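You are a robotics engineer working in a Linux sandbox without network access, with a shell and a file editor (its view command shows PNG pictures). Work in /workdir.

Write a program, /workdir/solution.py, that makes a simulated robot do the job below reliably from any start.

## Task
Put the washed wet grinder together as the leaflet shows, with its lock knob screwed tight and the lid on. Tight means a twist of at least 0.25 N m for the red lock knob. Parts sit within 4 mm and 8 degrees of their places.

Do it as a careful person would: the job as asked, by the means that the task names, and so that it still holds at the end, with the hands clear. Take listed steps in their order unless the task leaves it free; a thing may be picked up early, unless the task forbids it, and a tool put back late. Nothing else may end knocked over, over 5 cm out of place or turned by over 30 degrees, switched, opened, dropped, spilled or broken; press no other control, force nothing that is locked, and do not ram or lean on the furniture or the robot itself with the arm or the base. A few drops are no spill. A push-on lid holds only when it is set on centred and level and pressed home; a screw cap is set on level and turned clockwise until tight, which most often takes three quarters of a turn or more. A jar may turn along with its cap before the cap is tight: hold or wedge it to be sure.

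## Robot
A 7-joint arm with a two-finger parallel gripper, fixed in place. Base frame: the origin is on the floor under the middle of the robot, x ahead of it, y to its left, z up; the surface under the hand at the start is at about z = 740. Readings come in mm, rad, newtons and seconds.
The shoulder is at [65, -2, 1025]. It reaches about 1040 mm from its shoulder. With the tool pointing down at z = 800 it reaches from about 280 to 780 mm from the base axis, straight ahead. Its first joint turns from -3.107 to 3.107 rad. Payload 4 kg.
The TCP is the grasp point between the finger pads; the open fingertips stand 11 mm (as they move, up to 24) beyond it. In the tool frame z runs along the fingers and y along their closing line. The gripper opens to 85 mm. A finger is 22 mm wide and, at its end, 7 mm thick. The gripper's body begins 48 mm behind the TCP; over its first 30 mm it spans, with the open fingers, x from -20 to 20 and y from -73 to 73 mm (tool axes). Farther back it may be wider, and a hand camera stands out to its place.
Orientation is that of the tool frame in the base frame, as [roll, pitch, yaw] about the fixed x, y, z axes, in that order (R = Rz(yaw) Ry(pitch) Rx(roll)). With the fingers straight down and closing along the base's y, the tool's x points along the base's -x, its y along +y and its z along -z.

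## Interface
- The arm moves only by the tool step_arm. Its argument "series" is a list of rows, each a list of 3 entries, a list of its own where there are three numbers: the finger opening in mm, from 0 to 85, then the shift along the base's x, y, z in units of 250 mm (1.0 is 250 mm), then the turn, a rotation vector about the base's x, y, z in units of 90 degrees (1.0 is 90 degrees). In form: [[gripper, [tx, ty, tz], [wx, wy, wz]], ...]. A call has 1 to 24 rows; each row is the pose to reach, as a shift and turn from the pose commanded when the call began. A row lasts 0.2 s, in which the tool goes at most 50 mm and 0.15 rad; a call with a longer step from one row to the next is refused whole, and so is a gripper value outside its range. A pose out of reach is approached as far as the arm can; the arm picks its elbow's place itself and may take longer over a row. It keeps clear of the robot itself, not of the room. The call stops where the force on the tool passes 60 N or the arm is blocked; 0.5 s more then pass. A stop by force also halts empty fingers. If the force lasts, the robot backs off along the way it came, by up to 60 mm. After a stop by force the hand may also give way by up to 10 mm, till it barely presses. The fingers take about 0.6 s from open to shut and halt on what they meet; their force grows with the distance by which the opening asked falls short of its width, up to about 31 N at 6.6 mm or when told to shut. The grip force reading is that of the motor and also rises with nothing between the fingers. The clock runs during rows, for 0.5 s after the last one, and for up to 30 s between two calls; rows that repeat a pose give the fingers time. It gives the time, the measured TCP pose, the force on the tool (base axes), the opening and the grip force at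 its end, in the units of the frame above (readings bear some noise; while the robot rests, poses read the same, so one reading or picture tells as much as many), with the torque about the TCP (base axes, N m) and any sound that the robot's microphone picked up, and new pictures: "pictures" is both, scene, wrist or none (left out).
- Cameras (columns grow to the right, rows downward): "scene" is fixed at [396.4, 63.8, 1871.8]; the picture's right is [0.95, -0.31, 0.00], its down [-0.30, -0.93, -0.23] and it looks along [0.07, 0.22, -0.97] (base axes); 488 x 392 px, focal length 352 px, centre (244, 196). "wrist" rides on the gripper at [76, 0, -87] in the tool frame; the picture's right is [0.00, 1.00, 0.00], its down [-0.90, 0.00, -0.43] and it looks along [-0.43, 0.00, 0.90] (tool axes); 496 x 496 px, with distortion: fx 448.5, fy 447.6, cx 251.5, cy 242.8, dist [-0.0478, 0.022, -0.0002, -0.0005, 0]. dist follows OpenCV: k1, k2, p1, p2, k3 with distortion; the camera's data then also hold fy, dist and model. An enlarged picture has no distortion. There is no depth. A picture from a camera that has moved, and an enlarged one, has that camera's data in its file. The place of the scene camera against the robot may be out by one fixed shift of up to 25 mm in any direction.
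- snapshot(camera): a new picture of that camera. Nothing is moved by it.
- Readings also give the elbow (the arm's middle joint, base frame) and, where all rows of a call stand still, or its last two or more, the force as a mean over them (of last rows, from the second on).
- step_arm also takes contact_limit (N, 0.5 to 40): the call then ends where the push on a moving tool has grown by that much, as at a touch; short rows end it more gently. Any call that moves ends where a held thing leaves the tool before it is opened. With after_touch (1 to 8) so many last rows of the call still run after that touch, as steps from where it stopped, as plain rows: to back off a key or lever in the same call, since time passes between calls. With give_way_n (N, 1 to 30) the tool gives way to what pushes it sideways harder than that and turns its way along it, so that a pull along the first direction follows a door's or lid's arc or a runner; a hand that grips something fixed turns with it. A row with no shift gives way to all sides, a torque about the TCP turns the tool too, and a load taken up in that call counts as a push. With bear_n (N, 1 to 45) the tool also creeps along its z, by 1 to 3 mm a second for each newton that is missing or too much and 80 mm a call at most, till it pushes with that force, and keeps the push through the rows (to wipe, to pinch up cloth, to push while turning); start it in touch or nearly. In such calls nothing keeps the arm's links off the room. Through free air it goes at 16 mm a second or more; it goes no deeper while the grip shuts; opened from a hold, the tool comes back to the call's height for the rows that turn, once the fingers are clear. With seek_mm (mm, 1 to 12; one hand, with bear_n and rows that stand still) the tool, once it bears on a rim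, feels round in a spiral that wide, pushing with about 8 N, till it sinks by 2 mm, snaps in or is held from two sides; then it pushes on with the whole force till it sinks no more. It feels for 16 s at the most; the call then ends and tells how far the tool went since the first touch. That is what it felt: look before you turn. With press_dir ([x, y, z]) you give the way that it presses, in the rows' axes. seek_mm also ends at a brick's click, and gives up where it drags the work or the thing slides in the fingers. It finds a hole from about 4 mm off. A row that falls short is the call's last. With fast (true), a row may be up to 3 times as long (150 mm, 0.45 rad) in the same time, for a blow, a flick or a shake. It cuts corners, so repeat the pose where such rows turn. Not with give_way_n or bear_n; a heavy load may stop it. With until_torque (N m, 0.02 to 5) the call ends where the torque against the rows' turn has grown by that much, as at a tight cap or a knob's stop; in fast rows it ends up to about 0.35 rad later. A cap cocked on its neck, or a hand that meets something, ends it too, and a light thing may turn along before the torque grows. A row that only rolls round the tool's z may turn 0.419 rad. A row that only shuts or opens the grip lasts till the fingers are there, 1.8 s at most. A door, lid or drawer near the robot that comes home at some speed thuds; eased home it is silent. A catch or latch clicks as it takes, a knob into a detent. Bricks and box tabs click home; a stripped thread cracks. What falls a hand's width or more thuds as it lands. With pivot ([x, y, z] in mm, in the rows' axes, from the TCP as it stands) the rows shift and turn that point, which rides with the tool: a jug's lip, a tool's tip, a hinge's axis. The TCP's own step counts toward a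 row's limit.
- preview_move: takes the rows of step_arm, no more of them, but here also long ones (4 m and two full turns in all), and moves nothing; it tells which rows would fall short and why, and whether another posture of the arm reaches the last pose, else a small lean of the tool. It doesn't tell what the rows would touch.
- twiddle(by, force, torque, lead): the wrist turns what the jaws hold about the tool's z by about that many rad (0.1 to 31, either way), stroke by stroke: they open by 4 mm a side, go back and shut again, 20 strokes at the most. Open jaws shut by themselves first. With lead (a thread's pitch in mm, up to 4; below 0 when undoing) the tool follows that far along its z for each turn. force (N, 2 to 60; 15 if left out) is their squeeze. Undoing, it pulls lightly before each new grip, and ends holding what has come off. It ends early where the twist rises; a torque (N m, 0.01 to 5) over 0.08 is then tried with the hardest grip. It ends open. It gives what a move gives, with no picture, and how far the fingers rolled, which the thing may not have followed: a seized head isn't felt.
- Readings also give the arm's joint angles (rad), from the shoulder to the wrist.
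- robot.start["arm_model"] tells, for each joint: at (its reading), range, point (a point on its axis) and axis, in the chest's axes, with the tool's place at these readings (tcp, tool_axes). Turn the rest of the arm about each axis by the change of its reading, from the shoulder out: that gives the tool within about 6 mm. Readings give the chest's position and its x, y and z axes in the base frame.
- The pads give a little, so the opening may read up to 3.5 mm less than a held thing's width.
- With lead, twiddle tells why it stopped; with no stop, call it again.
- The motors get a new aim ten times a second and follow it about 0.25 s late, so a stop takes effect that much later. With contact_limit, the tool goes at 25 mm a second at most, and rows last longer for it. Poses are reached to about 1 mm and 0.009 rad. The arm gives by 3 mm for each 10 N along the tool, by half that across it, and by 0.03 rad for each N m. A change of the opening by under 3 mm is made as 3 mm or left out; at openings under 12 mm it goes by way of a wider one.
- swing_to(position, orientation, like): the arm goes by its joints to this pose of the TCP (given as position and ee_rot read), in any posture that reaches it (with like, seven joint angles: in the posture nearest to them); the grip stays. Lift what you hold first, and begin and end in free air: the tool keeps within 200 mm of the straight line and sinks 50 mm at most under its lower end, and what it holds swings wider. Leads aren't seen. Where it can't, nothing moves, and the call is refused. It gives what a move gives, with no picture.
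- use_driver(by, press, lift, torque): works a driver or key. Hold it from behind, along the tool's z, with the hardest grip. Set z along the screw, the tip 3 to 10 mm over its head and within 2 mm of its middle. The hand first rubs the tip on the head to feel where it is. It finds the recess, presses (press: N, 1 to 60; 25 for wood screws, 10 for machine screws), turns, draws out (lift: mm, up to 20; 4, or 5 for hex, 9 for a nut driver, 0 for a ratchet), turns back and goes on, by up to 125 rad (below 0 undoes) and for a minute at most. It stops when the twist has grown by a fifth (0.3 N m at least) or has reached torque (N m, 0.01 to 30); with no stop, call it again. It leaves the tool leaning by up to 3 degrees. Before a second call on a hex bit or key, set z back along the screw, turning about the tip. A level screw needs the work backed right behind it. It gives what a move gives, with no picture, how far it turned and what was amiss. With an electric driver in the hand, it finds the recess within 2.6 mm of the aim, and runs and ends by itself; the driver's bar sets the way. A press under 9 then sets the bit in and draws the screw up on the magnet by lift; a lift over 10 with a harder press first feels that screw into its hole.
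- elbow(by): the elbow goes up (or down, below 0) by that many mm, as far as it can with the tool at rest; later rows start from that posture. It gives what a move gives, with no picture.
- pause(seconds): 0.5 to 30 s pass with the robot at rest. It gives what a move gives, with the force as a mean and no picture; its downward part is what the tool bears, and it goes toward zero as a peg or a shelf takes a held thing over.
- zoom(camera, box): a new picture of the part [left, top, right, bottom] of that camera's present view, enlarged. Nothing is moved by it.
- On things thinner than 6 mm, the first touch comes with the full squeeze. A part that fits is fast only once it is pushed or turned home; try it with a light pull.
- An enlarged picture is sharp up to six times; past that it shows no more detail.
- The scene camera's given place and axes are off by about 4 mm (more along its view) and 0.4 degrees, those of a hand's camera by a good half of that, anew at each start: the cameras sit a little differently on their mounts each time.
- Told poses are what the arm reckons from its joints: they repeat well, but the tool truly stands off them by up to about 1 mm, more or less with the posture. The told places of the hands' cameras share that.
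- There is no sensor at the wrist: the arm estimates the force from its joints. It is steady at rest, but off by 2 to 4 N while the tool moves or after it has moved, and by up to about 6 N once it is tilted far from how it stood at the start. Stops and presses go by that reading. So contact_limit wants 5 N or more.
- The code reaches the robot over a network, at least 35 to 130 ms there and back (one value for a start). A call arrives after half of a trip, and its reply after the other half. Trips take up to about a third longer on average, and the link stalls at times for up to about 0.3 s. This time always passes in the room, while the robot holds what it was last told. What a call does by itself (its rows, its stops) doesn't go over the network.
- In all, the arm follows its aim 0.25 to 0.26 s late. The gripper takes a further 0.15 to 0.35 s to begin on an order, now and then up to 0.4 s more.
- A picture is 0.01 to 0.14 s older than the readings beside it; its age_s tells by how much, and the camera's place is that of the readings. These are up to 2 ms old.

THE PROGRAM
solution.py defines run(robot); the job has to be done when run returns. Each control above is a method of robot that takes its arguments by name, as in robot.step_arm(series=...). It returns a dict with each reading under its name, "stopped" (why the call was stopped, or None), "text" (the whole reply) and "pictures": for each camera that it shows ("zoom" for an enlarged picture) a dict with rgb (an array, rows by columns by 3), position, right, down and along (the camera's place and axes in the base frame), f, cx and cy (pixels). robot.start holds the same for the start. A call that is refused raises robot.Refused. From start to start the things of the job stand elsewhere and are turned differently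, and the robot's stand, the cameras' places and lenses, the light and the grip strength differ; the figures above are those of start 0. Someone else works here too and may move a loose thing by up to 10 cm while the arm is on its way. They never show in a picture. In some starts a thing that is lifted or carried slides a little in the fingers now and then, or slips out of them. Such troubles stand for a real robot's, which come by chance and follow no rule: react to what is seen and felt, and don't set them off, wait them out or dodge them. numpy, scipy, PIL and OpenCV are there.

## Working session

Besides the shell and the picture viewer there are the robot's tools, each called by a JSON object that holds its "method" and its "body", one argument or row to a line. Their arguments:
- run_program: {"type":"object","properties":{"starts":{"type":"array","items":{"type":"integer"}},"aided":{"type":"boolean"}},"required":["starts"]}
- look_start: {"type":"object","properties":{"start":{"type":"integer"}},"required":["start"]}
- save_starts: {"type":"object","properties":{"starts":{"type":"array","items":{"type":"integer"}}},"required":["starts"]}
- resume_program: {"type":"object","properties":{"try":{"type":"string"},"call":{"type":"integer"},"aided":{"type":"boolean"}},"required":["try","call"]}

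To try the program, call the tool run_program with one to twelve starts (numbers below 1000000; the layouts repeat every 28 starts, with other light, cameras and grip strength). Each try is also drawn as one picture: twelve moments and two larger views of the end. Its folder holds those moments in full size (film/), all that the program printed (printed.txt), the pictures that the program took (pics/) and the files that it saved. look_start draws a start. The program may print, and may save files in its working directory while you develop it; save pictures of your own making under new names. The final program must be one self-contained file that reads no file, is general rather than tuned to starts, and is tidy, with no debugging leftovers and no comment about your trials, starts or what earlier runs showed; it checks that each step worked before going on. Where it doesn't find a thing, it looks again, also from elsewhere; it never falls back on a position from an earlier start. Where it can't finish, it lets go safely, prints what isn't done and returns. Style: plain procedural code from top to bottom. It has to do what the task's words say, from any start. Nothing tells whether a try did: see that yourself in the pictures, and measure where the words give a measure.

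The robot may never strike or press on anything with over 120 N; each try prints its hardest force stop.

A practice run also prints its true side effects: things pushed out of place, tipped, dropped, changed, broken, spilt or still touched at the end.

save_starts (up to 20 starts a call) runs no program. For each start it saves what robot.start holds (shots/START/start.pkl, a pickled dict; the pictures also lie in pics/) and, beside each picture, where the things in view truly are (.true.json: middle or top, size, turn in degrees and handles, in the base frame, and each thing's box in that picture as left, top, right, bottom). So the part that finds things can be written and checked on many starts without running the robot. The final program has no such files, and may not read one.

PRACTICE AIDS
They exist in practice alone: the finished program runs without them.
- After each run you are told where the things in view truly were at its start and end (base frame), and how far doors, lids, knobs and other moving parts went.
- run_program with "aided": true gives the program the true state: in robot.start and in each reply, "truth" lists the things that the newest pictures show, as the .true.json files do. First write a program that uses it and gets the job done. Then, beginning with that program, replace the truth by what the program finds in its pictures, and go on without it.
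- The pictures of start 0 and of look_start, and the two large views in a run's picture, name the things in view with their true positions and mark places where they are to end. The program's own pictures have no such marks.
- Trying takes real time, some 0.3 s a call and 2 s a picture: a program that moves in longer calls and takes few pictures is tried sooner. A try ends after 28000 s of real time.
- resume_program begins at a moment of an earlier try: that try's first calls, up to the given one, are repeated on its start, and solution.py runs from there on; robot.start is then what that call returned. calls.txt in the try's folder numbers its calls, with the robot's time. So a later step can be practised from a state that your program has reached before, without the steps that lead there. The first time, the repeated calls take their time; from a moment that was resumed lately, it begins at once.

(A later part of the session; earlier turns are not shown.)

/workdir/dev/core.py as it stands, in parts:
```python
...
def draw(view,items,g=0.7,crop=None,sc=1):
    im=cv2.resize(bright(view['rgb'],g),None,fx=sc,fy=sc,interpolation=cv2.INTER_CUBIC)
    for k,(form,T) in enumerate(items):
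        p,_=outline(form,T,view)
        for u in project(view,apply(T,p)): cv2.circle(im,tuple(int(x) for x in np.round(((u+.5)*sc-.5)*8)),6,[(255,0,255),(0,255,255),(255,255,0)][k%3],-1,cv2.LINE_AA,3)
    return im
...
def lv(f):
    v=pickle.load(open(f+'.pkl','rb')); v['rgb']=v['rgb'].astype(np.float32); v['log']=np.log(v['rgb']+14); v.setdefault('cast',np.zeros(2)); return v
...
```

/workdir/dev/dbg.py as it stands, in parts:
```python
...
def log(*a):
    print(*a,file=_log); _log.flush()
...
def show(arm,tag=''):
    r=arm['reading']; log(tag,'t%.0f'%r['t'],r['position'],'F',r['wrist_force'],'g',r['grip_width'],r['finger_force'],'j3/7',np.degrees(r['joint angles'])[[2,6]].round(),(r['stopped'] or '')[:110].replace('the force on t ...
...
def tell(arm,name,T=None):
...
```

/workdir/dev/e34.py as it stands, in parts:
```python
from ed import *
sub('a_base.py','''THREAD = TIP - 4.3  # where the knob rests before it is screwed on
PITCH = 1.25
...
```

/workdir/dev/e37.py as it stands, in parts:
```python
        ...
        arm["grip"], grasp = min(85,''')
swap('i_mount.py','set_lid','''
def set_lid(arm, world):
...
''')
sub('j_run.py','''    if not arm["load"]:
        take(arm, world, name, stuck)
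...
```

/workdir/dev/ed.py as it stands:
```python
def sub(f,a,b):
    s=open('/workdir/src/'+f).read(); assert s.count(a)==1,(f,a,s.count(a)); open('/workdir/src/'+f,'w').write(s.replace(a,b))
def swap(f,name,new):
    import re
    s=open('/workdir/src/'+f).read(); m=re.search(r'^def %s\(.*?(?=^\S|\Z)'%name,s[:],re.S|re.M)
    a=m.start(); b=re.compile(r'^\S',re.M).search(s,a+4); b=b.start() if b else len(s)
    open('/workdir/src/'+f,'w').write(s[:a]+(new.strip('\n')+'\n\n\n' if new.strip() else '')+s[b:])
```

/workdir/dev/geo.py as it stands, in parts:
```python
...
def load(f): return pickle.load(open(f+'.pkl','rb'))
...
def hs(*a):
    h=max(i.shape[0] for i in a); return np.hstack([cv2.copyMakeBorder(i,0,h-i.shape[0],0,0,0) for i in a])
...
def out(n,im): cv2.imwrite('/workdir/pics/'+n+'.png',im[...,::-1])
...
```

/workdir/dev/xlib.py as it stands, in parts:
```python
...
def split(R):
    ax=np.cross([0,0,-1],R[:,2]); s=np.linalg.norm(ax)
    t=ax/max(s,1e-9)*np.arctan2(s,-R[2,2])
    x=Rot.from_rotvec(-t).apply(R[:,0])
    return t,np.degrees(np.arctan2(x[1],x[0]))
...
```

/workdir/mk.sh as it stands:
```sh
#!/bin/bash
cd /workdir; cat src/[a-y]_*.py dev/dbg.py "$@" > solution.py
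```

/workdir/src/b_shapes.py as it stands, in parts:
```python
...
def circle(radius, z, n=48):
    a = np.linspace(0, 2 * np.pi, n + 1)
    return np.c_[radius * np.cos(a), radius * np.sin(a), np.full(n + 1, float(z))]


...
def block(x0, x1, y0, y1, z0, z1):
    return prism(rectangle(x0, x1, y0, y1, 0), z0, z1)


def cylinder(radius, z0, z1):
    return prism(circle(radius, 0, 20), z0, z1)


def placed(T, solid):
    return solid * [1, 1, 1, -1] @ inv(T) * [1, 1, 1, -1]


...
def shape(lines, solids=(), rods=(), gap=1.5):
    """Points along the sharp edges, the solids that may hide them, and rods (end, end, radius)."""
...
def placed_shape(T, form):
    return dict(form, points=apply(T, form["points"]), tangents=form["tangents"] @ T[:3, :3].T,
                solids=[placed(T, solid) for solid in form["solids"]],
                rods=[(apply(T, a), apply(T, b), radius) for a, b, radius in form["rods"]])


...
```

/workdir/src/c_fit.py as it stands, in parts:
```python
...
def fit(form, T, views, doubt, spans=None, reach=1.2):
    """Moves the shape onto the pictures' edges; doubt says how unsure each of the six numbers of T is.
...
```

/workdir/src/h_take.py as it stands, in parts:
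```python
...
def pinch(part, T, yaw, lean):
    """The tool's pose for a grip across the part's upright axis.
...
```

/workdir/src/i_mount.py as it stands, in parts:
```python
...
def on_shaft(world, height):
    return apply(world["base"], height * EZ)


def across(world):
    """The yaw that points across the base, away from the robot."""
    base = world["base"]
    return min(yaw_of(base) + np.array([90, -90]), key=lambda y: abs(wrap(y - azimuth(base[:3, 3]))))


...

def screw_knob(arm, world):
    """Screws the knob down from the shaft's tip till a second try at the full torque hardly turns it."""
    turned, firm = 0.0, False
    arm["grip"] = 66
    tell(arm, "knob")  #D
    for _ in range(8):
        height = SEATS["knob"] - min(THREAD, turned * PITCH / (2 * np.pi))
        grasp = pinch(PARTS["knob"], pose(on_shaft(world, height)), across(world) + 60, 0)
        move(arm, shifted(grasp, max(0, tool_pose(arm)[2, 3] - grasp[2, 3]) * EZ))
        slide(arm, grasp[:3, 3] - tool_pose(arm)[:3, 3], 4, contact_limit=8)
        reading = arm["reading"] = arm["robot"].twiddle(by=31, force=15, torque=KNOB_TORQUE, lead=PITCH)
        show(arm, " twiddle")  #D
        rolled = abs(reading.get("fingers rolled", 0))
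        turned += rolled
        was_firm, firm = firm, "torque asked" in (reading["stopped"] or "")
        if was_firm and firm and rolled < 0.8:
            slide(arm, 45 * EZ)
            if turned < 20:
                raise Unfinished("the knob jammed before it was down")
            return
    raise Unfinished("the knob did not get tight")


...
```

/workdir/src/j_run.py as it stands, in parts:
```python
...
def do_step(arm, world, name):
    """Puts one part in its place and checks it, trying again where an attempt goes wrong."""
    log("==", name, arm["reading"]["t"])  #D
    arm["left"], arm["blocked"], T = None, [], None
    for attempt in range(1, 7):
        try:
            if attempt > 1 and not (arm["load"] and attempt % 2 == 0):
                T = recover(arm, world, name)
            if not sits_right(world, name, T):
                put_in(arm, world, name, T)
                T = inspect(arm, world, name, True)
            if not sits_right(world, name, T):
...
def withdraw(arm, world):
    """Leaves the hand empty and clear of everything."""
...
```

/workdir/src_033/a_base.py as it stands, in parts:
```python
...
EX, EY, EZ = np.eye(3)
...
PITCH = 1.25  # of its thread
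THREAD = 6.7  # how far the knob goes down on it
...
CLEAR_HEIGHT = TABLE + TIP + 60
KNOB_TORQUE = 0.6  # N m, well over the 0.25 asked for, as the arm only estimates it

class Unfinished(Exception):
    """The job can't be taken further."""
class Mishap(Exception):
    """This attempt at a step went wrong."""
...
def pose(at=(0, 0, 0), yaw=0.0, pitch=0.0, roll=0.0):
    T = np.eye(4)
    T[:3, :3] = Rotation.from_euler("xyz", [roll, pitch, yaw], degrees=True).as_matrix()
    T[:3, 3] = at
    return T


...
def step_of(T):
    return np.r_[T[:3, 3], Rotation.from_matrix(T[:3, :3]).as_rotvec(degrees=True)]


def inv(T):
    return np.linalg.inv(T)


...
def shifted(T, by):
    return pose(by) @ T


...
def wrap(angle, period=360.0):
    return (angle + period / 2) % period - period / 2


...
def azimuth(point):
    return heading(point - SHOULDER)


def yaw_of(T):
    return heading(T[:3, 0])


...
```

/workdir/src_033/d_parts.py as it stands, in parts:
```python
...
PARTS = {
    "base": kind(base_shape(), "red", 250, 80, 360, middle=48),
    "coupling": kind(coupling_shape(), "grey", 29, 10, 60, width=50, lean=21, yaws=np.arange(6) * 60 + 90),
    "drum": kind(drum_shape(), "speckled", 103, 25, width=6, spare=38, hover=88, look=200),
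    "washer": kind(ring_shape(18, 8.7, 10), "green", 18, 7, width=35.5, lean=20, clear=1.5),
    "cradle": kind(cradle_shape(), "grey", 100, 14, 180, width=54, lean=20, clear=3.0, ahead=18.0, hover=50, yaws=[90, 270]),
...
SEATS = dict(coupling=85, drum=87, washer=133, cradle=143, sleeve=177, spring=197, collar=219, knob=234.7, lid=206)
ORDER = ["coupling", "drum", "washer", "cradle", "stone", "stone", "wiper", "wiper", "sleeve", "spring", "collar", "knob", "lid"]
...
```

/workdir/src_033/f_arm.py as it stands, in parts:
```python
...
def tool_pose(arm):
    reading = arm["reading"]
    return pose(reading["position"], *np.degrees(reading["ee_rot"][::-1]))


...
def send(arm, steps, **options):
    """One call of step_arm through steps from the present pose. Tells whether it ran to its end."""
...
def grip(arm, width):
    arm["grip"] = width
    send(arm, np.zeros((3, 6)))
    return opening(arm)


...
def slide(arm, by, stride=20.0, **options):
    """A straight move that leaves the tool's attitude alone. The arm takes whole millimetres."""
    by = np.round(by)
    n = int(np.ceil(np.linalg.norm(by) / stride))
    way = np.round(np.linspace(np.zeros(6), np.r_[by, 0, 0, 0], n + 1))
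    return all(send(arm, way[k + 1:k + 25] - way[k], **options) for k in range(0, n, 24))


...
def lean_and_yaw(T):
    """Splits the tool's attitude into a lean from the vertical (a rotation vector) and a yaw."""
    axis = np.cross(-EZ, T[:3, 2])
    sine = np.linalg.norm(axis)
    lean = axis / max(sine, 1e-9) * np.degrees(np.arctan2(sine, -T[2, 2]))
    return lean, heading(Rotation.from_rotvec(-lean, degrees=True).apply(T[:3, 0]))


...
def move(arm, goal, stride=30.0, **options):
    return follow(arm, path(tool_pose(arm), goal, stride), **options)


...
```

```bash
cd /workdir && cat > dev/x1.py <<'EOF'
def run(robot):
    arm = dict(robot=robot, reading=robot.start, grip=66, load=None, left=None, blocked=[])
    base = np.array([411.9, 491.5, 740])
    az = azimuth(base)
    turned = 0
    for k in range(22):
        height = SEATS["knob"] - min(THREAD, turned * PITCH / (2 * np.pi))
        grasp = pinch(PARTS["knob"], pose(base + height * EZ), az + 60, 0)
        move(arm, shifted(grasp, max(0, tool_pose(arm)[2, 3] - grasp[2, 3]) * EZ))
        slide(arm, grasp[:3, 3] - tool_pose(arm)[:3, 3], 4, contact_limit=8)
        show(arm, 'before')
        r = arm["reading"] = robot.twiddle(by=2.1, force=15, torque=0.6, lead=PITCH)
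        show(arm, ' twiddle'); turned += r['fingers rolled']
        if k in (0,) or r['stopped']: log(r['text'][:700])
        if r['stopped']: tell(arm, 'knob')
        if turned > 45: break
EOF
./mk.sh dev/x1.py
```

```text
(no output)
```

{"method": "resume_program", "body": {
  "try": "034_start127",
  "call": 384,
  "aided": true
}}

```text
start 127: the program ran to its end; ended at 922 s after 53 calls; force stops 0; side effects: none; picture: runs/035_start127/film.png
truly, at the start (base frame, mm): grinder base middle [442.0, 453.0, 859.0], turned -52.0 degrees; black drive coupling middle [543.0, 175.0, 751.0], turned -47.0 degrees; grinder drum middle [113.0, 667.0, 806.0], turned -45.0 degrees; green washer middle [590.0, 123.0, 749.0], turned -47.0 degrees; roller cradle middle [814.0, 331.0, 761.0], turned -47.0 degrees; black sleeve middle [602.0, 236.0, 754.0], turned -47.0 degrees; coil spring middle [646.0, 189.0, 755.0], turned -47.0 degrees; brass collar middle [770.0, 99.0, 748.0], turned -47.0 degrees; clear drum lid middle [286.0, 839.0, 783.0], turned -45.0 degrees; roller stone middle [689.0, 290.0, 784.0], turned -47.0 degrees; orange wiper middle [650.0, 90.0, 777.0], turned -47.0 degrees; roller stone middle [770.0, 202.0, 784.0], turned -47.0 degrees; orange wiper middle [697.0, 39.0, 777.0], turned -47.0 degrees; red lock knob middle [849.0, 175.0, 756.0], turned -47.0 degrees
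truly, at the end (base frame, mm): grinder base middle [442.0, 453.0, 859.0], turned -52.0 degrees; grinder drum middle [412.0, 492.0, 889.0], turned -50.0 degrees; green washer middle [413.0, 491.0, 878.0], turned -23.0 degrees; roller cradle middle [412.0, 491.0, 900.0], turned -52.0 degrees; black sleeve middle [412.0, 491.0, 927.0], turned -123.0 degrees; coil spring middle [411.0, 490.0, 948.0], turned -26.0 degrees; brass collar middle [412.0, 492.0, 963.0], turned -18.0 degrees; clear drum lid middle [286.0, 839.0, 783.0], turned -45.0 degrees; roller stone middle [379.0, 533.0, 894.0], turned 128.0 degrees; orange wiper middle [353.0, 445.0, 891.0], turned 128.0 degrees; roller stone middle [446.0, 447.0, 894.0], turned -52.0 degrees; orange wiper middle [471.0, 537.0, 891.0], turned -52.0 degrees; red lock knob middle [412.0, 491.0, 980.0], turned 22.0 degrees; grinder leaflet middle [709.0, 745.0, 873.0], turned -39.0 degrees; blue tray middle [200.0, 753.0, 746.0], turned -45.0 degrees
```

```bash
cd /workdir && cut -c1-520 runs/035_start127/log.txt | awk 'NR<8 || NR>38' | cut -c1-420
```

```text
before t618 [412.2, 491.9, 1004.8] F [-1.7, -0.3, 1.3] g 66.2 0.1 j3/7 [-29.  50.]   
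 twiddle t627 [412.7, 491.4, 1004.8] F [-0.7, -1.3, 1.7] g 64.8 0.0 j3/7 [ -1. -60.]   2.094
t: 626.9
position: [412.7, 491.4, 1004.8]
ee_rot: [-3.14, 0.0, -0.1]
wrist_force: [-0.7, -1.3, 1.7]
mean force: [-0.72, -1.35, 1.59]
before t778 [411.8, 491.8, 1000.3] F [-0.8, -0.8, 1.0] g 65.1 0.0 j3/7 [-22.  52.]   
 twiddle t787 [412.5, 491.4, 999.8] F [-0.4, -0.6, 1.8] g 64.4 0.0 j3/7 [  3. -59.]   2.094
before t792 [412.2, 491.9, 999.5] F [-0.7, -1.2, 1.3] g 67.3 0.0 j3/7 [-22.  52.]   
 twiddle t800 [412.2, 491.8, 999.1] F [0.3, -0.4, 1.3] g 64.8 0.2 j3/7 [  3. -59.]   2.094
before t806 [411.8, 491.5, 998.6] F [-1.4, -1.4, 1.8] g 64.8 0.0 j3/7 [-22.  52.]   
 twiddle t814 [412.1, 491.8, 998.1] F [-0.7, -1.9, 2.2] g 65.1 0.0 j3/7 [  3. -59.]   2.094
before t819 [411.6, 491.2, 999.2] F [-0.5, -1.9, 0.4] g 65.1 0.1 j3/7 [-22.  52.]   
 twiddle t827 [411.8, 491.7, 998.9] F [-1.5, -0.9, 1.7] g 64.0 0.0 j3/7 [  3. -59.]   2.094
before t833 [411.5, 491.9, 998.5] F [-0.4, -1.6, 1.4] g 67.3 0.1 j3/7 [-22.  52.]   
 twiddle t842 [412.7, 491.6, 998.7] F [-0.8, -0.7, 1.5] g 64.8 0.1 j3/7 [  3. -59.]   2.094
before t846 [411.6, 491.1, 998.7] F [-1.4, -0.9, 1.8] g 64.8 0.1 j3/7 [-22.  52.]   
 twiddle t855 [412.0, 491.4, 998.7] F [-1.1, -0.7, 2.0] g 65.1 0.1 j3/7 [  3. -59.]   2.094
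before t859 [411.9, 491.0, 998.6] F [-0.2, -1.5, 0.7] g 65.1 0.1 j3/7 [-22.  52.]   
 twiddle t879 [409.3, 490.3, 998.3] F [-1.0, -1.8, 1.9] g 65.5 0.0 j3/7 [  3. -58.]   2.094
before t883 [411.7, 491.5, 999.2] F [-0.1, -1.3, 1.6] g 65.5 0.1 j3/7 [-22.  52.]   
 twiddle t893 [416.0, 492.2, 998.7] F [-1.2, -0.6, 1.4] g 65.5 0.0 j3/7 [  3. -59.]   2.094
before t898 [411.6, 491.8, 999.1] F [-0.5, -1.1, 2.1] g 65.5 0.0 j3/7 [-22.  52.]   
 twiddle t906 [413.4, 493.1, 998.7] F [-0.9, -1.9, 1.3] g 65.5 0.1 j3/7 [  3. -59.]   2.094
before t912 [411.8, 491.7, 999.0] F [-1.1, -1.4, 0.0] g 65.5 0.1 j3/7 [-22.  52.]   
 twiddle t922 [413.9, 491.9, 999.0] F [-1.5, -1.7, 0.9] g 65.9 0.0 j3/7 [  3. -58.]   2.094
```

```bash
cd /workdir && grep -n twiddle runs/035_start127/calls.txt | tail -8 | tr '\n' ';'; cat > dev/x1.py <<'EOF'
def run(robot):
    arm = dict(robot=robot, reading=robot.start, grip=66, load=None, left=None, blocked=[])
    base = np.array([411.9, 491.5, 740])
    az = azimuth(base)
    grasp = pinch(PARTS["knob"], pose(base + 228 * EZ), az + 60, 0)
    move(arm, grasp)
    log('free', arm['reading']['moment'])
    grip(arm, 0)
    tell(arm, 'knob')
    for k in range(40):
        send(arm, [np.r_[0,0,0,0,0,-3.0]]*2)
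        r = arm['reading']
        log('%.1f'%yaw_of(tool_pose(arm)), r['moment'][2], r['grip_width'], r['finger_force'], r['wrist_force'], r['position'][2], r.get('sound'))
        if k%8==7: tell(arm, 'knob')
EOF
./mk.sh dev/x1.py
```

```text
421:421 814.1 s twiddle;423:423 827.3 s twiddle;426:426 841.6 s twiddle;428:428 854.6 s twiddle;430:430 878.8 s twiddle;432:432 892.7 s twiddle;434:434 906.3 s twiddle;437:437 922.1 s twiddle;
```

{"method": "resume_program", "body": {
  "try": "035_start127",
  "call": 426,
  "aided": true
}}

```text
start 127: the program ran to its end; ended at 888 s after 48 calls; force stops 0; side effects: grinder nut is still touched; picture: runs/036_start127/film.png
truly, at the start (base frame, mm): grinder base middle [442.0, 453.0, 859.0], turned -52.0 degrees; black drive coupling middle [543.0, 175.0, 751.0], turned -47.0 degrees; grinder drum middle [113.0, 667.0, 806.0], turned -45.0 degrees; green washer middle [590.0, 123.0, 749.0], turned -47.0 degrees; roller cradle middle [814.0, 331.0, 761.0], turned -47.0 degrees; black sleeve middle [602.0, 236.0, 754.0], turned -47.0 degrees; coil spring middle [646.0, 189.0, 755.0], turned -47.0 degrees; brass collar middle [770.0, 99.0, 748.0], turned -47.0 degrees; clear drum lid middle [286.0, 839.0, 783.0], turned -45.0 degrees; roller stone middle [689.0, 290.0, 784.0], turned -47.0 degrees; orange wiper middle [650.0, 90.0, 777.0], turned -47.0 degrees; roller stone middle [770.0, 202.0, 784.0], turned -47.0 degrees; orange wiper middle [697.0, 39.0, 777.0], turned -47.0 degrees; red lock knob middle [849.0, 175.0, 756.0], turned -47.0 degrees
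truly, at the end (base frame, mm): grinder base middle [442.0, 453.0, 859.0], turned -52.0 degrees; grinder drum middle [412.0, 492.0, 889.0], turned -50.0 degrees; green washer middle [413.0, 491.0, 878.0], turned -23.0 degrees; roller cradle middle [412.0, 491.0, 900.0], turned -52.0 degrees; black sleeve middle [413.0, 491.0, 927.0], turned -124.0 degrees; coil spring middle [412.0, 489.0, 948.0], turned -27.0 degrees; brass collar middle [413.0, 491.0, 963.0], turned -28.0 degrees; clear drum lid middle [286.0, 839.0, 783.0], turned -45.0 degrees; roller stone middle [379.0, 533.0, 894.0], turned 128.0 degrees; orange wiper middle [353.0, 445.0, 891.0], turned 128.0 degrees; roller stone middle [446.0, 447.0, 894.0], turned -52.0 degrees; orange wiper middle [471.0, 537.0, 891.0], turned -52.0 degrees; red lock knob middle [412.0, 491.0, 980.0], turned 28.0 degrees; grinder leaflet middle [709.0, 745.0, 873.0], turned -39.0 degrees; blue tray middle [200.0, 753.0, 746.0], turned -45.0 degrees
```

```bash
cd /workdir && cut -c1-100 runs/036_start127/log.txt
```

```text
free [-0.03, -0.18, 0.11]
TRUE knob ([412.0, 491.0, 980.0], 92.0, 0)
111.7 0.21 44.0 20.5 [1.2, -1.6, 1.7] 998.9 None
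108.5 0.14 44.0 20.4 [2.3, -2.0, 1.0] 998.9 None
105.4 0.16 44.0 21.0 [2.3, -0.9, 2.6] 998.9 None
102.8 0.15 44.0 20.9 [2.5, -1.0, 1.3] 998.9 None
99.6 0.17 44.0 20.2 [3.1, -1.7, 2.2] 998.9 None
96.5 0.2 44.0 20.7 [2.5, -2.0, 1.8] 998.9 None
93.7 0.22 44.0 20.4 [1.8, -0.7, 1.3] 998.8 None
90.6 0.24 44.0 21.4 [-0.1, -1.1, 2.1] 998.8 None
TRUE knob ([412.0, 491.0, 980.0], 68.0, 0)
87.6 0.19 44.0 20.5 [0.5, -2.2, 0.3] 998.8 None
84.7 0.24 44.0 20.8 [0.5, -2.7, 1.1] 998.8 None
81.7 0.25 44.0 20.6 [1.2, -2.3, 0.7] 998.8 None
78.6 0.18 44.0 21.1 [-0.1, -1.9, 1.6] 998.8 None
75.6 0.21 44.0 20.9 [-0.3, -2.3, 1.7] 998.8 None
72.8 0.29 44.0 21.6 [-2.7, -1.4, 0.9] 998.8 None
69.7 0.17 44.0 21.4 [0.2, -1.7, 2.0] 998.7 None
66.9 0.29 44.0 21.4 [-1.7, -0.4, 1.6] 998.7 None
TRUE knob ([412.0, 491.0, 980.0], 45.0, 0)
64.0 0.2 44.0 20.6 [-1.1, -1.5, 2.8] 998.7 None
61.0 0.23 44.0 20.6 [0.0, -2.3, 2.2] 998.6 None
57.8 0.31 44.0 21.2 [0.5, -1.7, 2.0] 998.5 None
55.3 0.44 44.0 20.4 [0.6, -2.4, 1.9] 998.5 None
52.1 0.41 44.0 21.0 [0.1, -1.4, 1.0] 998.4 None
49.3 0.44 44.0 20.3 [-1.0, -0.6, 1.4] 998.4 None
46.1 0.46 44.0 20.8 [-0.1, -0.1, 2.5] 998.4 None
42.9 0.37 43.7 20.0 [-3.1, -2.7, 1.2] 998.4 None
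TRUE knob ([412.0, 491.0, 980.0], 31.0, 0)
40.1 0.37 43.7 20.4 [-0.4, -0.3, 1.1] 998.4 None
37.2 0.46 43.7 19.4 [-0.2, -2.7, 1.7] 998.4 None
34.2 0.42 43.7 19.5 [0.0, -3.4, 2.4] 998.4 None
31.1 0.46 43.7 19.6 [-0.8, -1.3, 1.6] 998.3 None
28.1 0.45 43.7 19.5 [-1.5, -0.7, 1.9] 998.3 None
25.2 0.58 43.7 19.7 [-0.5, -1.2, 1.1] 998.3 None
22.4 0.68 43.3 19.4 [-1.3, -1.0, 1.9] 998.2 None
19.5 0.66 43.7 20.0 [-1.4, -1.5, 2.2] 998.2 None
TRUE knob ([412.0, 491.0, 980.0], 29.0, 0)
16.1 0.51 43.7 20.7 [-2.5, 0.0, 1.5] 998.3 None
13.0 0.37 44.0 20.7 [-2.0, 1.3, 2.2] 998.2 None
10.4 0.44 44.0 20.9 [-1.6, -0.6, 2.7] 998.4 None
7.1 0.42 44.0 21.0 [-0.9, -0.7, 2.7] 998.4 None
4.0 0.45 43.7 20.6 [-0.8, -1.2, 2.2] 998.4 None
0.9 0.45 43.7 20.2 [0.5, -1.7, 1.6] 998.4 None
-2.1 0.35 43.7 19.6 [-0.5, -1.4, 1.5] 998.4 None
-5.1 0.28 43.3 18.4 [-1.2, -1.7, 1.3] 998.5 None
TRUE knob ([412.0, 491.0, 980.0], 28.0, 0)
```

```bash
cd /workdir/dev && cat > e38.py <<'EOF'
from ed import *
swap('i_mount.py','screw_knob','''def twist_knob(arm):
    """Turns the knob on slowly with the hardest grip, and gives the twist that it stands."""
    def moment():
        return np.mean([arm["robot"].pause(seconds=0.5)["moment"][2] for _ in range(4)])

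    free = moment()
    if grip(arm, 0) < PARTS["knob"]["width"] - 4:
        raise Mishap("it was not felt")
    stopped = not send(arm, np.outer(np.arange(1, 25), [0, 0, 0, 0, 0, -3]), until_torque=KNOB_TORQUE)
    twist = moment() - free
    show(arm, " twist %.2f" % twist)  #D
    grip(arm, 62)
    return twist * stopped


def screw_knob(arm, world):
    """Screws the knob down from the shaft's tip, half a turn at a time, till it stands more than the twist asked for."""
    yaw = azimuth(world["base"][:3, 3]) + 75
    yaw += wrap(across(world) - yaw, 60)
    turned, firm, arm["grip"] = 0.0, False, 62
    tell(arm, "knob")  #D
    for _ in range(24):
        height = SEATS["knob"] - min(THREAD, turned * PITCH / (2 * np.pi))
        grasp = pinch(PARTS["knob"], pose(on_shaft(world, height)), yaw, 0)
        move(arm, shifted(grasp, max(0, tool_pose(arm)[2, 3] - grasp[2, 3]) * EZ))
        slide(arm, grasp[:3, 3] - tool_pose(arm)[:3, 3], 4, contact_limit=8)
        if firm:
            if twist_knob(arm) > TIGHT + 0.05:
                slide(arm, 45 * EZ)
                if turned < 20:
                    raise Unfinished("the knob jammed before it was down")
                return
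            firm = False
        else:
            reading = arm["reading"] = arm["robot"].twiddle(by=np.pi, force=15, torque=KNOB_TORQUE, lead=PITCH)
            show(arm, " twiddle")  #D
            turned += abs(reading.get("fingers rolled", 0))
            firm = bool(reading["stopped"]) or turned > 40
    raise Unfinished("the knob did not get tight")
''')
sub('a_base.py','KNOB_TORQUE = 0.6  # N m, well over the 0.25 asked for, as the arm only estimates it','TIGHT = 0.25  # N m\nKNOB_TORQUE = 0.42  # well over that, as the arm only estimates it')
sub('j_run.py','''    log("==", name, arm["reading"]["t"])  #D
''','''    log("==", name, arm["reading"]["t"]); save_state(arm, world)  #D
''')
EOF
cat ed.py; python3 e38.py
cat >> dbg.py <<'EOF'
def save_state(arm,world):
    pickle.dump(({k:v for k,v in arm.items() if k not in('robot','reading')},world,arm['reading']['t']),open('state%d.pkl'%len(world['mounted']),'wb'))
EOF
cat > resume.py <<'EOF'
def run(robot):
    a, world, t = pickle.load(open(STATE,'rb'))
    arm = dict(a, robot=robot, reading=robot.start)
    try:
        for name in ORDER[len(world['mounted']):LAST]:
            do_step(arm, world, name)
    except (Unfinished, Mishap, robot.Refused) as reason:
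        log("UNFINISHED", reason)
    withdraw(arm, world)
EOF
cat > ../res.sh <<'EOF'
#!/bin/bash
# res.sh TRY STEP LAST [extra]: build for resuming at that step; prints the call number
echo "STATE='/workdir/runs/$1/state$2.pkl'; LAST=$3" > /tmp/st.py
./mk.sh /tmp/st.py dev/resume.py $4
t=$(grep '^==' runs/$1/log.txt | sed -n "$(($2+1))p" | awk '{print $3}')
awk -v t=$t '$2+0>t+0.3 && $4!="snapshot" && $4!="zoom"{exit} {l=$0} END{print l}' runs/$1/calls.txt
EOF
chmod +x ../res.sh
cat > x1.py <<'EOF'
def run(robot):
    arm = dict(robot=robot, reading=robot.start, grip=66, load=None, left=None, blocked=[])
    world = dict(base=pose([411.9, 491.5, 740], -52))
    screw_knob(arm, world)
    tell(arm, 'knob')
EOF
cd ..; ./mk.sh dev/x1.py
```

```text
def sub(f,a,b):
    s=open('/workdir/src/'+f).read(); assert s.count(a)==1,(f,a,s.count(a)); open('/workdir/src/'+f,'w').write(s.replace(a,b))
def swap(f,name,new):
    import re
    s=open('/workdir/src/'+f).read(); m=re.search(r'^def %s\(.*?(?=^\S|\Z)'%name,s[:],re.S|re.M)
    a=m.start(); b=re.compile(r'^\S',re.M).search(s,a+4); b=b.start() if b else len(s)
    open('/workdir/src/'+f,'w').write(s[:a]+(new.strip('\n')+'\n\n\n' if new.strip() else '')+s[b:])
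```

{"method": "resume_program", "body": {
  "try": "034_start127",
  "call": 384,
  "aided": true
}}

```text
start 127: the program crashed; ended at 1037 s after 133 calls; force stops 0; side effects: none; picture: runs/037_start127/film.png
truly, at the start (base frame, mm): grinder base middle [442.0, 453.0, 859.0], turned -52.0 degrees; black drive coupling middle [543.0, 175.0, 751.0], turned -47.0 degrees; grinder drum middle [113.0, 667.0, 806.0], turned -45.0 degrees; green washer middle [590.0, 123.0, 749.0], turned -47.0 degrees; roller cradle middle [814.0, 331.0, 761.0], turned -47.0 degrees; black sleeve middle [602.0, 236.0, 754.0], turned -47.0 degrees; coil spring middle [646.0, 189.0, 755.0], turned -47.0 degrees; brass collar middle [770.0, 99.0, 748.0], turned -47.0 degrees; clear drum lid middle [286.0, 839.0, 783.0], turned -45.0 degrees; roller stone middle [689.0, 290.0, 784.0], turned -47.0 degrees; orange wiper middle [650.0, 90.0, 777.0], turned -47.0 degrees; roller stone middle [770.0, 202.0, 784.0], turned -47.0 degrees; orange wiper middle [697.0, 39.0, 777.0], turned -47.0 degrees; red lock knob middle [849.0, 175.0, 756.0], turned -47.0 degrees
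truly, at the end (base frame, mm): grinder base middle [442.0, 453.0, 859.0], turned -52.0 degrees; grinder drum middle [412.0, 492.0, 889.0], turned -50.0 degrees; roller cradle middle [412.0, 491.0, 900.0], turned -52.0 degrees; black sleeve middle [412.0, 491.0, 927.0], turned -123.0 degrees; coil spring middle [411.0, 490.0, 948.0], turned -25.0 degrees; brass collar middle [412.0, 492.0, 963.0], turned -18.0 degrees; clear drum lid middle [286.0, 839.0, 783.0], turned -45.0 degrees; roller stone middle [379.0, 533.0, 894.0], turned 128.0 degrees; orange wiper middle [353.0, 444.0, 891.0], turned 128.0 degrees; roller stone middle [446.0, 447.0, 894.0], turned -52.0 degrees; orange wiper middle [471.0, 537.0, 891.0], turned -52.0 degrees; red lock knob middle [412.0, 491.0, 980.0], turned 24.0 degrees; grinder leaflet middle [709.0, 745.0, 873.0], turned -39.0 degrees; blue tray middle [200.0, 753.0, 746.0], turned -45.0 degrees
Traceback (most recent call last):
  File "solution.py", line 1599, in run
    screw_knob(arm, world)
    ~~~~~~~~~~^^^^^^^^^^^^
  File "solution.py", line 1350, in screw_knob
    raise Unfinished("the knob did not get tight")
<run_path>.Unfinished: the knob did not get tight
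```

```bash
cd /workdir && cut -c1-200 runs/037_start127/log.txt
```

```text
TRUE knob ([412.0, 491.0, 987.0], -23.0, 0)
 twiddle t630 [411.6, 491.9, 1005.8] F [-1.5, -0.5, 1.0] g 64.4 0.1 j3/7 [  4. -75.]   3.142
 twiddle t647 [411.7, 491.8, 1004.6] F [-0.4, -0.2, 1.0] g 64.4 0.1 j3/7 [  5. -75.]   3.142
 twiddle t665 [412.6, 491.4, 1003.9] F [-1.0, -1.1, 2.1] g 64.4 0.0 j3/7 [  5. -74.]   3.142
 twiddle t681 [412.0, 491.5, 1002.9] F [-1.1, -1.6, 1.2] g 64.4 0.2 j3/7 [  6. -74.]   3.142
 twiddle t700 [412.9, 491.1, 1002.0] F [-1.2, -1.0, 0.3] g 64.4 0.1 j3/7 [  6. -74.]   3.142
 twiddle t716 [412.3, 491.1, 1002.0] F [-1.2, -1.0, 2.0] g 64.4 0.1 j3/7 [  6. -74.]   3.142
 twiddle t734 [412.5, 491.5, 1001.6] F [-1.0, -0.5, 0.8] g 64.4 0.0 j3/7 [  6. -74.]   3.142
 twiddle t751 [412.2, 491.6, 1001.1] F [-0.7, -1.8, 1.2] g 64.4 0.1 j3/7 [  6. -74.]   3.142
 twiddle t769 [412.0, 491.7, 999.5] F [-1.9, -1.0, 1.6] g 64.4 0.1 j3/7 [  6. -74.]   3.142
 twiddle t786 [412.6, 491.4, 999.4] F [-0.7, -0.1, 0.7] g 64.4 0.0 j3/7 [  6. -74.]   3.142
 twiddle t803 [412.0, 491.5, 998.6] F [-0.3, -1.7, 0.7] g 64.4 0.0 j3/7 [  7. -74.]   3.142
 twiddle t836 [412.1, 492.3, 999.0] F [-0.6, -1.2, 1.3] g 64.8 0.0 j3/7 [-14.  17.] the twist at the wrist rose to the torque asked for  2.059
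STOP t850 [411.8, 491.7, 998.6] F [0.3, -1.1, 0.8] g 43.3 18.9 j3/7 [-25.  71.] stopped in row 10: the torque grew by the amount asked; the commanded pose is now the measured one  
 twist -0.15 t850 [411.8, 491.7, 998.6] F [0.3, -1.1, 0.8] g 43.3 18.9 j3/7 [-25.  71.] stopped in row 10: the torque grew by the amount asked; the commanded pose is now the measured one  
 twiddle t871 [411.7, 491.9, 998.6] F [-1.3, -2.0, 1.1] g 65.1 0.0 j3/7 [-25.  69.] the twist at the wrist rose to the torque asked for  0.297
STOP t880 [412.2, 491.4, 998.7] F [-1.1, 0.4, 1.7] g 44.0 21.0 j3/7 [-29.  91.] stopped in row 3: the torque grew by the amount asked; the commanded pose is now the measured one  
 twist -0.03 t880 [412.2, 491.4, 998.7] F [-1.1, 0.4, 1.7] g 44.0 21.0 j3/7 [-29.  91.] stopped in row 3: the torque grew by the amount asked; the commanded pose is now the measured one  
 twiddle t900 [411.7, 491.8, 999.0] F [-1.7, -0.9, 1.1] g 65.5 0.1 j3/7 [-24.  64.] the twist at the wrist rose to the torque asked for  0.367
STOP t910 [411.9, 491.7, 999.7] F [0.6, -2.0, 1.5] g 44.0 20.9 j3/7 [-29.  90.] stopped in row 3: the torque grew by the amount asked; the commanded pose is now the measured one  
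 twist -0.00 t910 [411.9, 491.7, 999.7] F [0.6, -2.0, 1.5] g 44.0 20.9 j3/7 [-29.  90.] stopped in row 3: the torque grew by the amount asked; the commanded pose is now the measured one  
 twiddle t930 [411.4, 491.9, 998.2] F [-2.2, -1.3, 1.9] g 65.1 0.1 j3/7 [-29.  90.] the twist at the wrist rose to the torque asked for  0.017
STOP t946 [412.1, 492.1, 997.5] F [-1.6, -1.2, 2.2] g 43.7 20.6 j3/7 [-15.  27.] stopped in row 24: the torque grew by the amount asked; the commanded pose is now the measured one  
 twist -0.08 t946 [412.1, 492.1, 997.5] F [-1.6, -1.2, 2.2] g 43.7 20.6 j3/7 [-15.  27.] stopped in row 24: the torque grew by the amount asked; the commanded pose is now the measured one  
 twiddle t970 [410.6, 493.2, 998.4] F [-0.1, -1.0, 0.7] g 65.1 0.0 j3/7 [-23.  64.] the twist at the wrist rose to the torque asked for  0.454
STOP t982 [411.9, 491.5, 997.9] F [-2.1, -0.8, 1.5] g 43.3 19.6 j3/7 [-23.  63.] stopped in row 13: the torque grew by the amount asked; the commanded pose is now the measured one  
 twist -0.08 t982 [411.9, 491.5, 997.9] F [-2.1, -0.8, 1.5] g 43.3 19.6 j3/7 [-23.  63.] stopped in row 13: the torque grew by the amount asked; the commanded pose is now the measured one  
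 twiddle t1007 [411.9, 492.9, 998.7] F [-1.5, -1.2, 1.5] g 65.1 0.1 j3/7 [-17.  37.] the twist at the wrist rose to the torque asked for  0.838
STOP t1018 [410.6, 492.2, 998.0] F [-1.7, -2.2, 1.6] g 43.7 21.3 j3/7 [-29.  91.] stopped in row 2: the torque grew by the amount asked; the commanded pose is now the measured one  
 twist -0.06 t1018 [410.6, 492.2, 998.0] F [-1.7, -2.2, 1.6] g 43.7 21.3 j3/7 [-29.  91.] stopped in row 2: the torque grew by the amount asked; the commanded pose is now the measured one  
 twiddle t1037 [412.2, 491.5, 997.3] F [-0.7, -1.1, 1.6] g 65.1 0.1 j3/7 [-28.  90.] the twist at the wrist rose to the torque asked for  0.017
```

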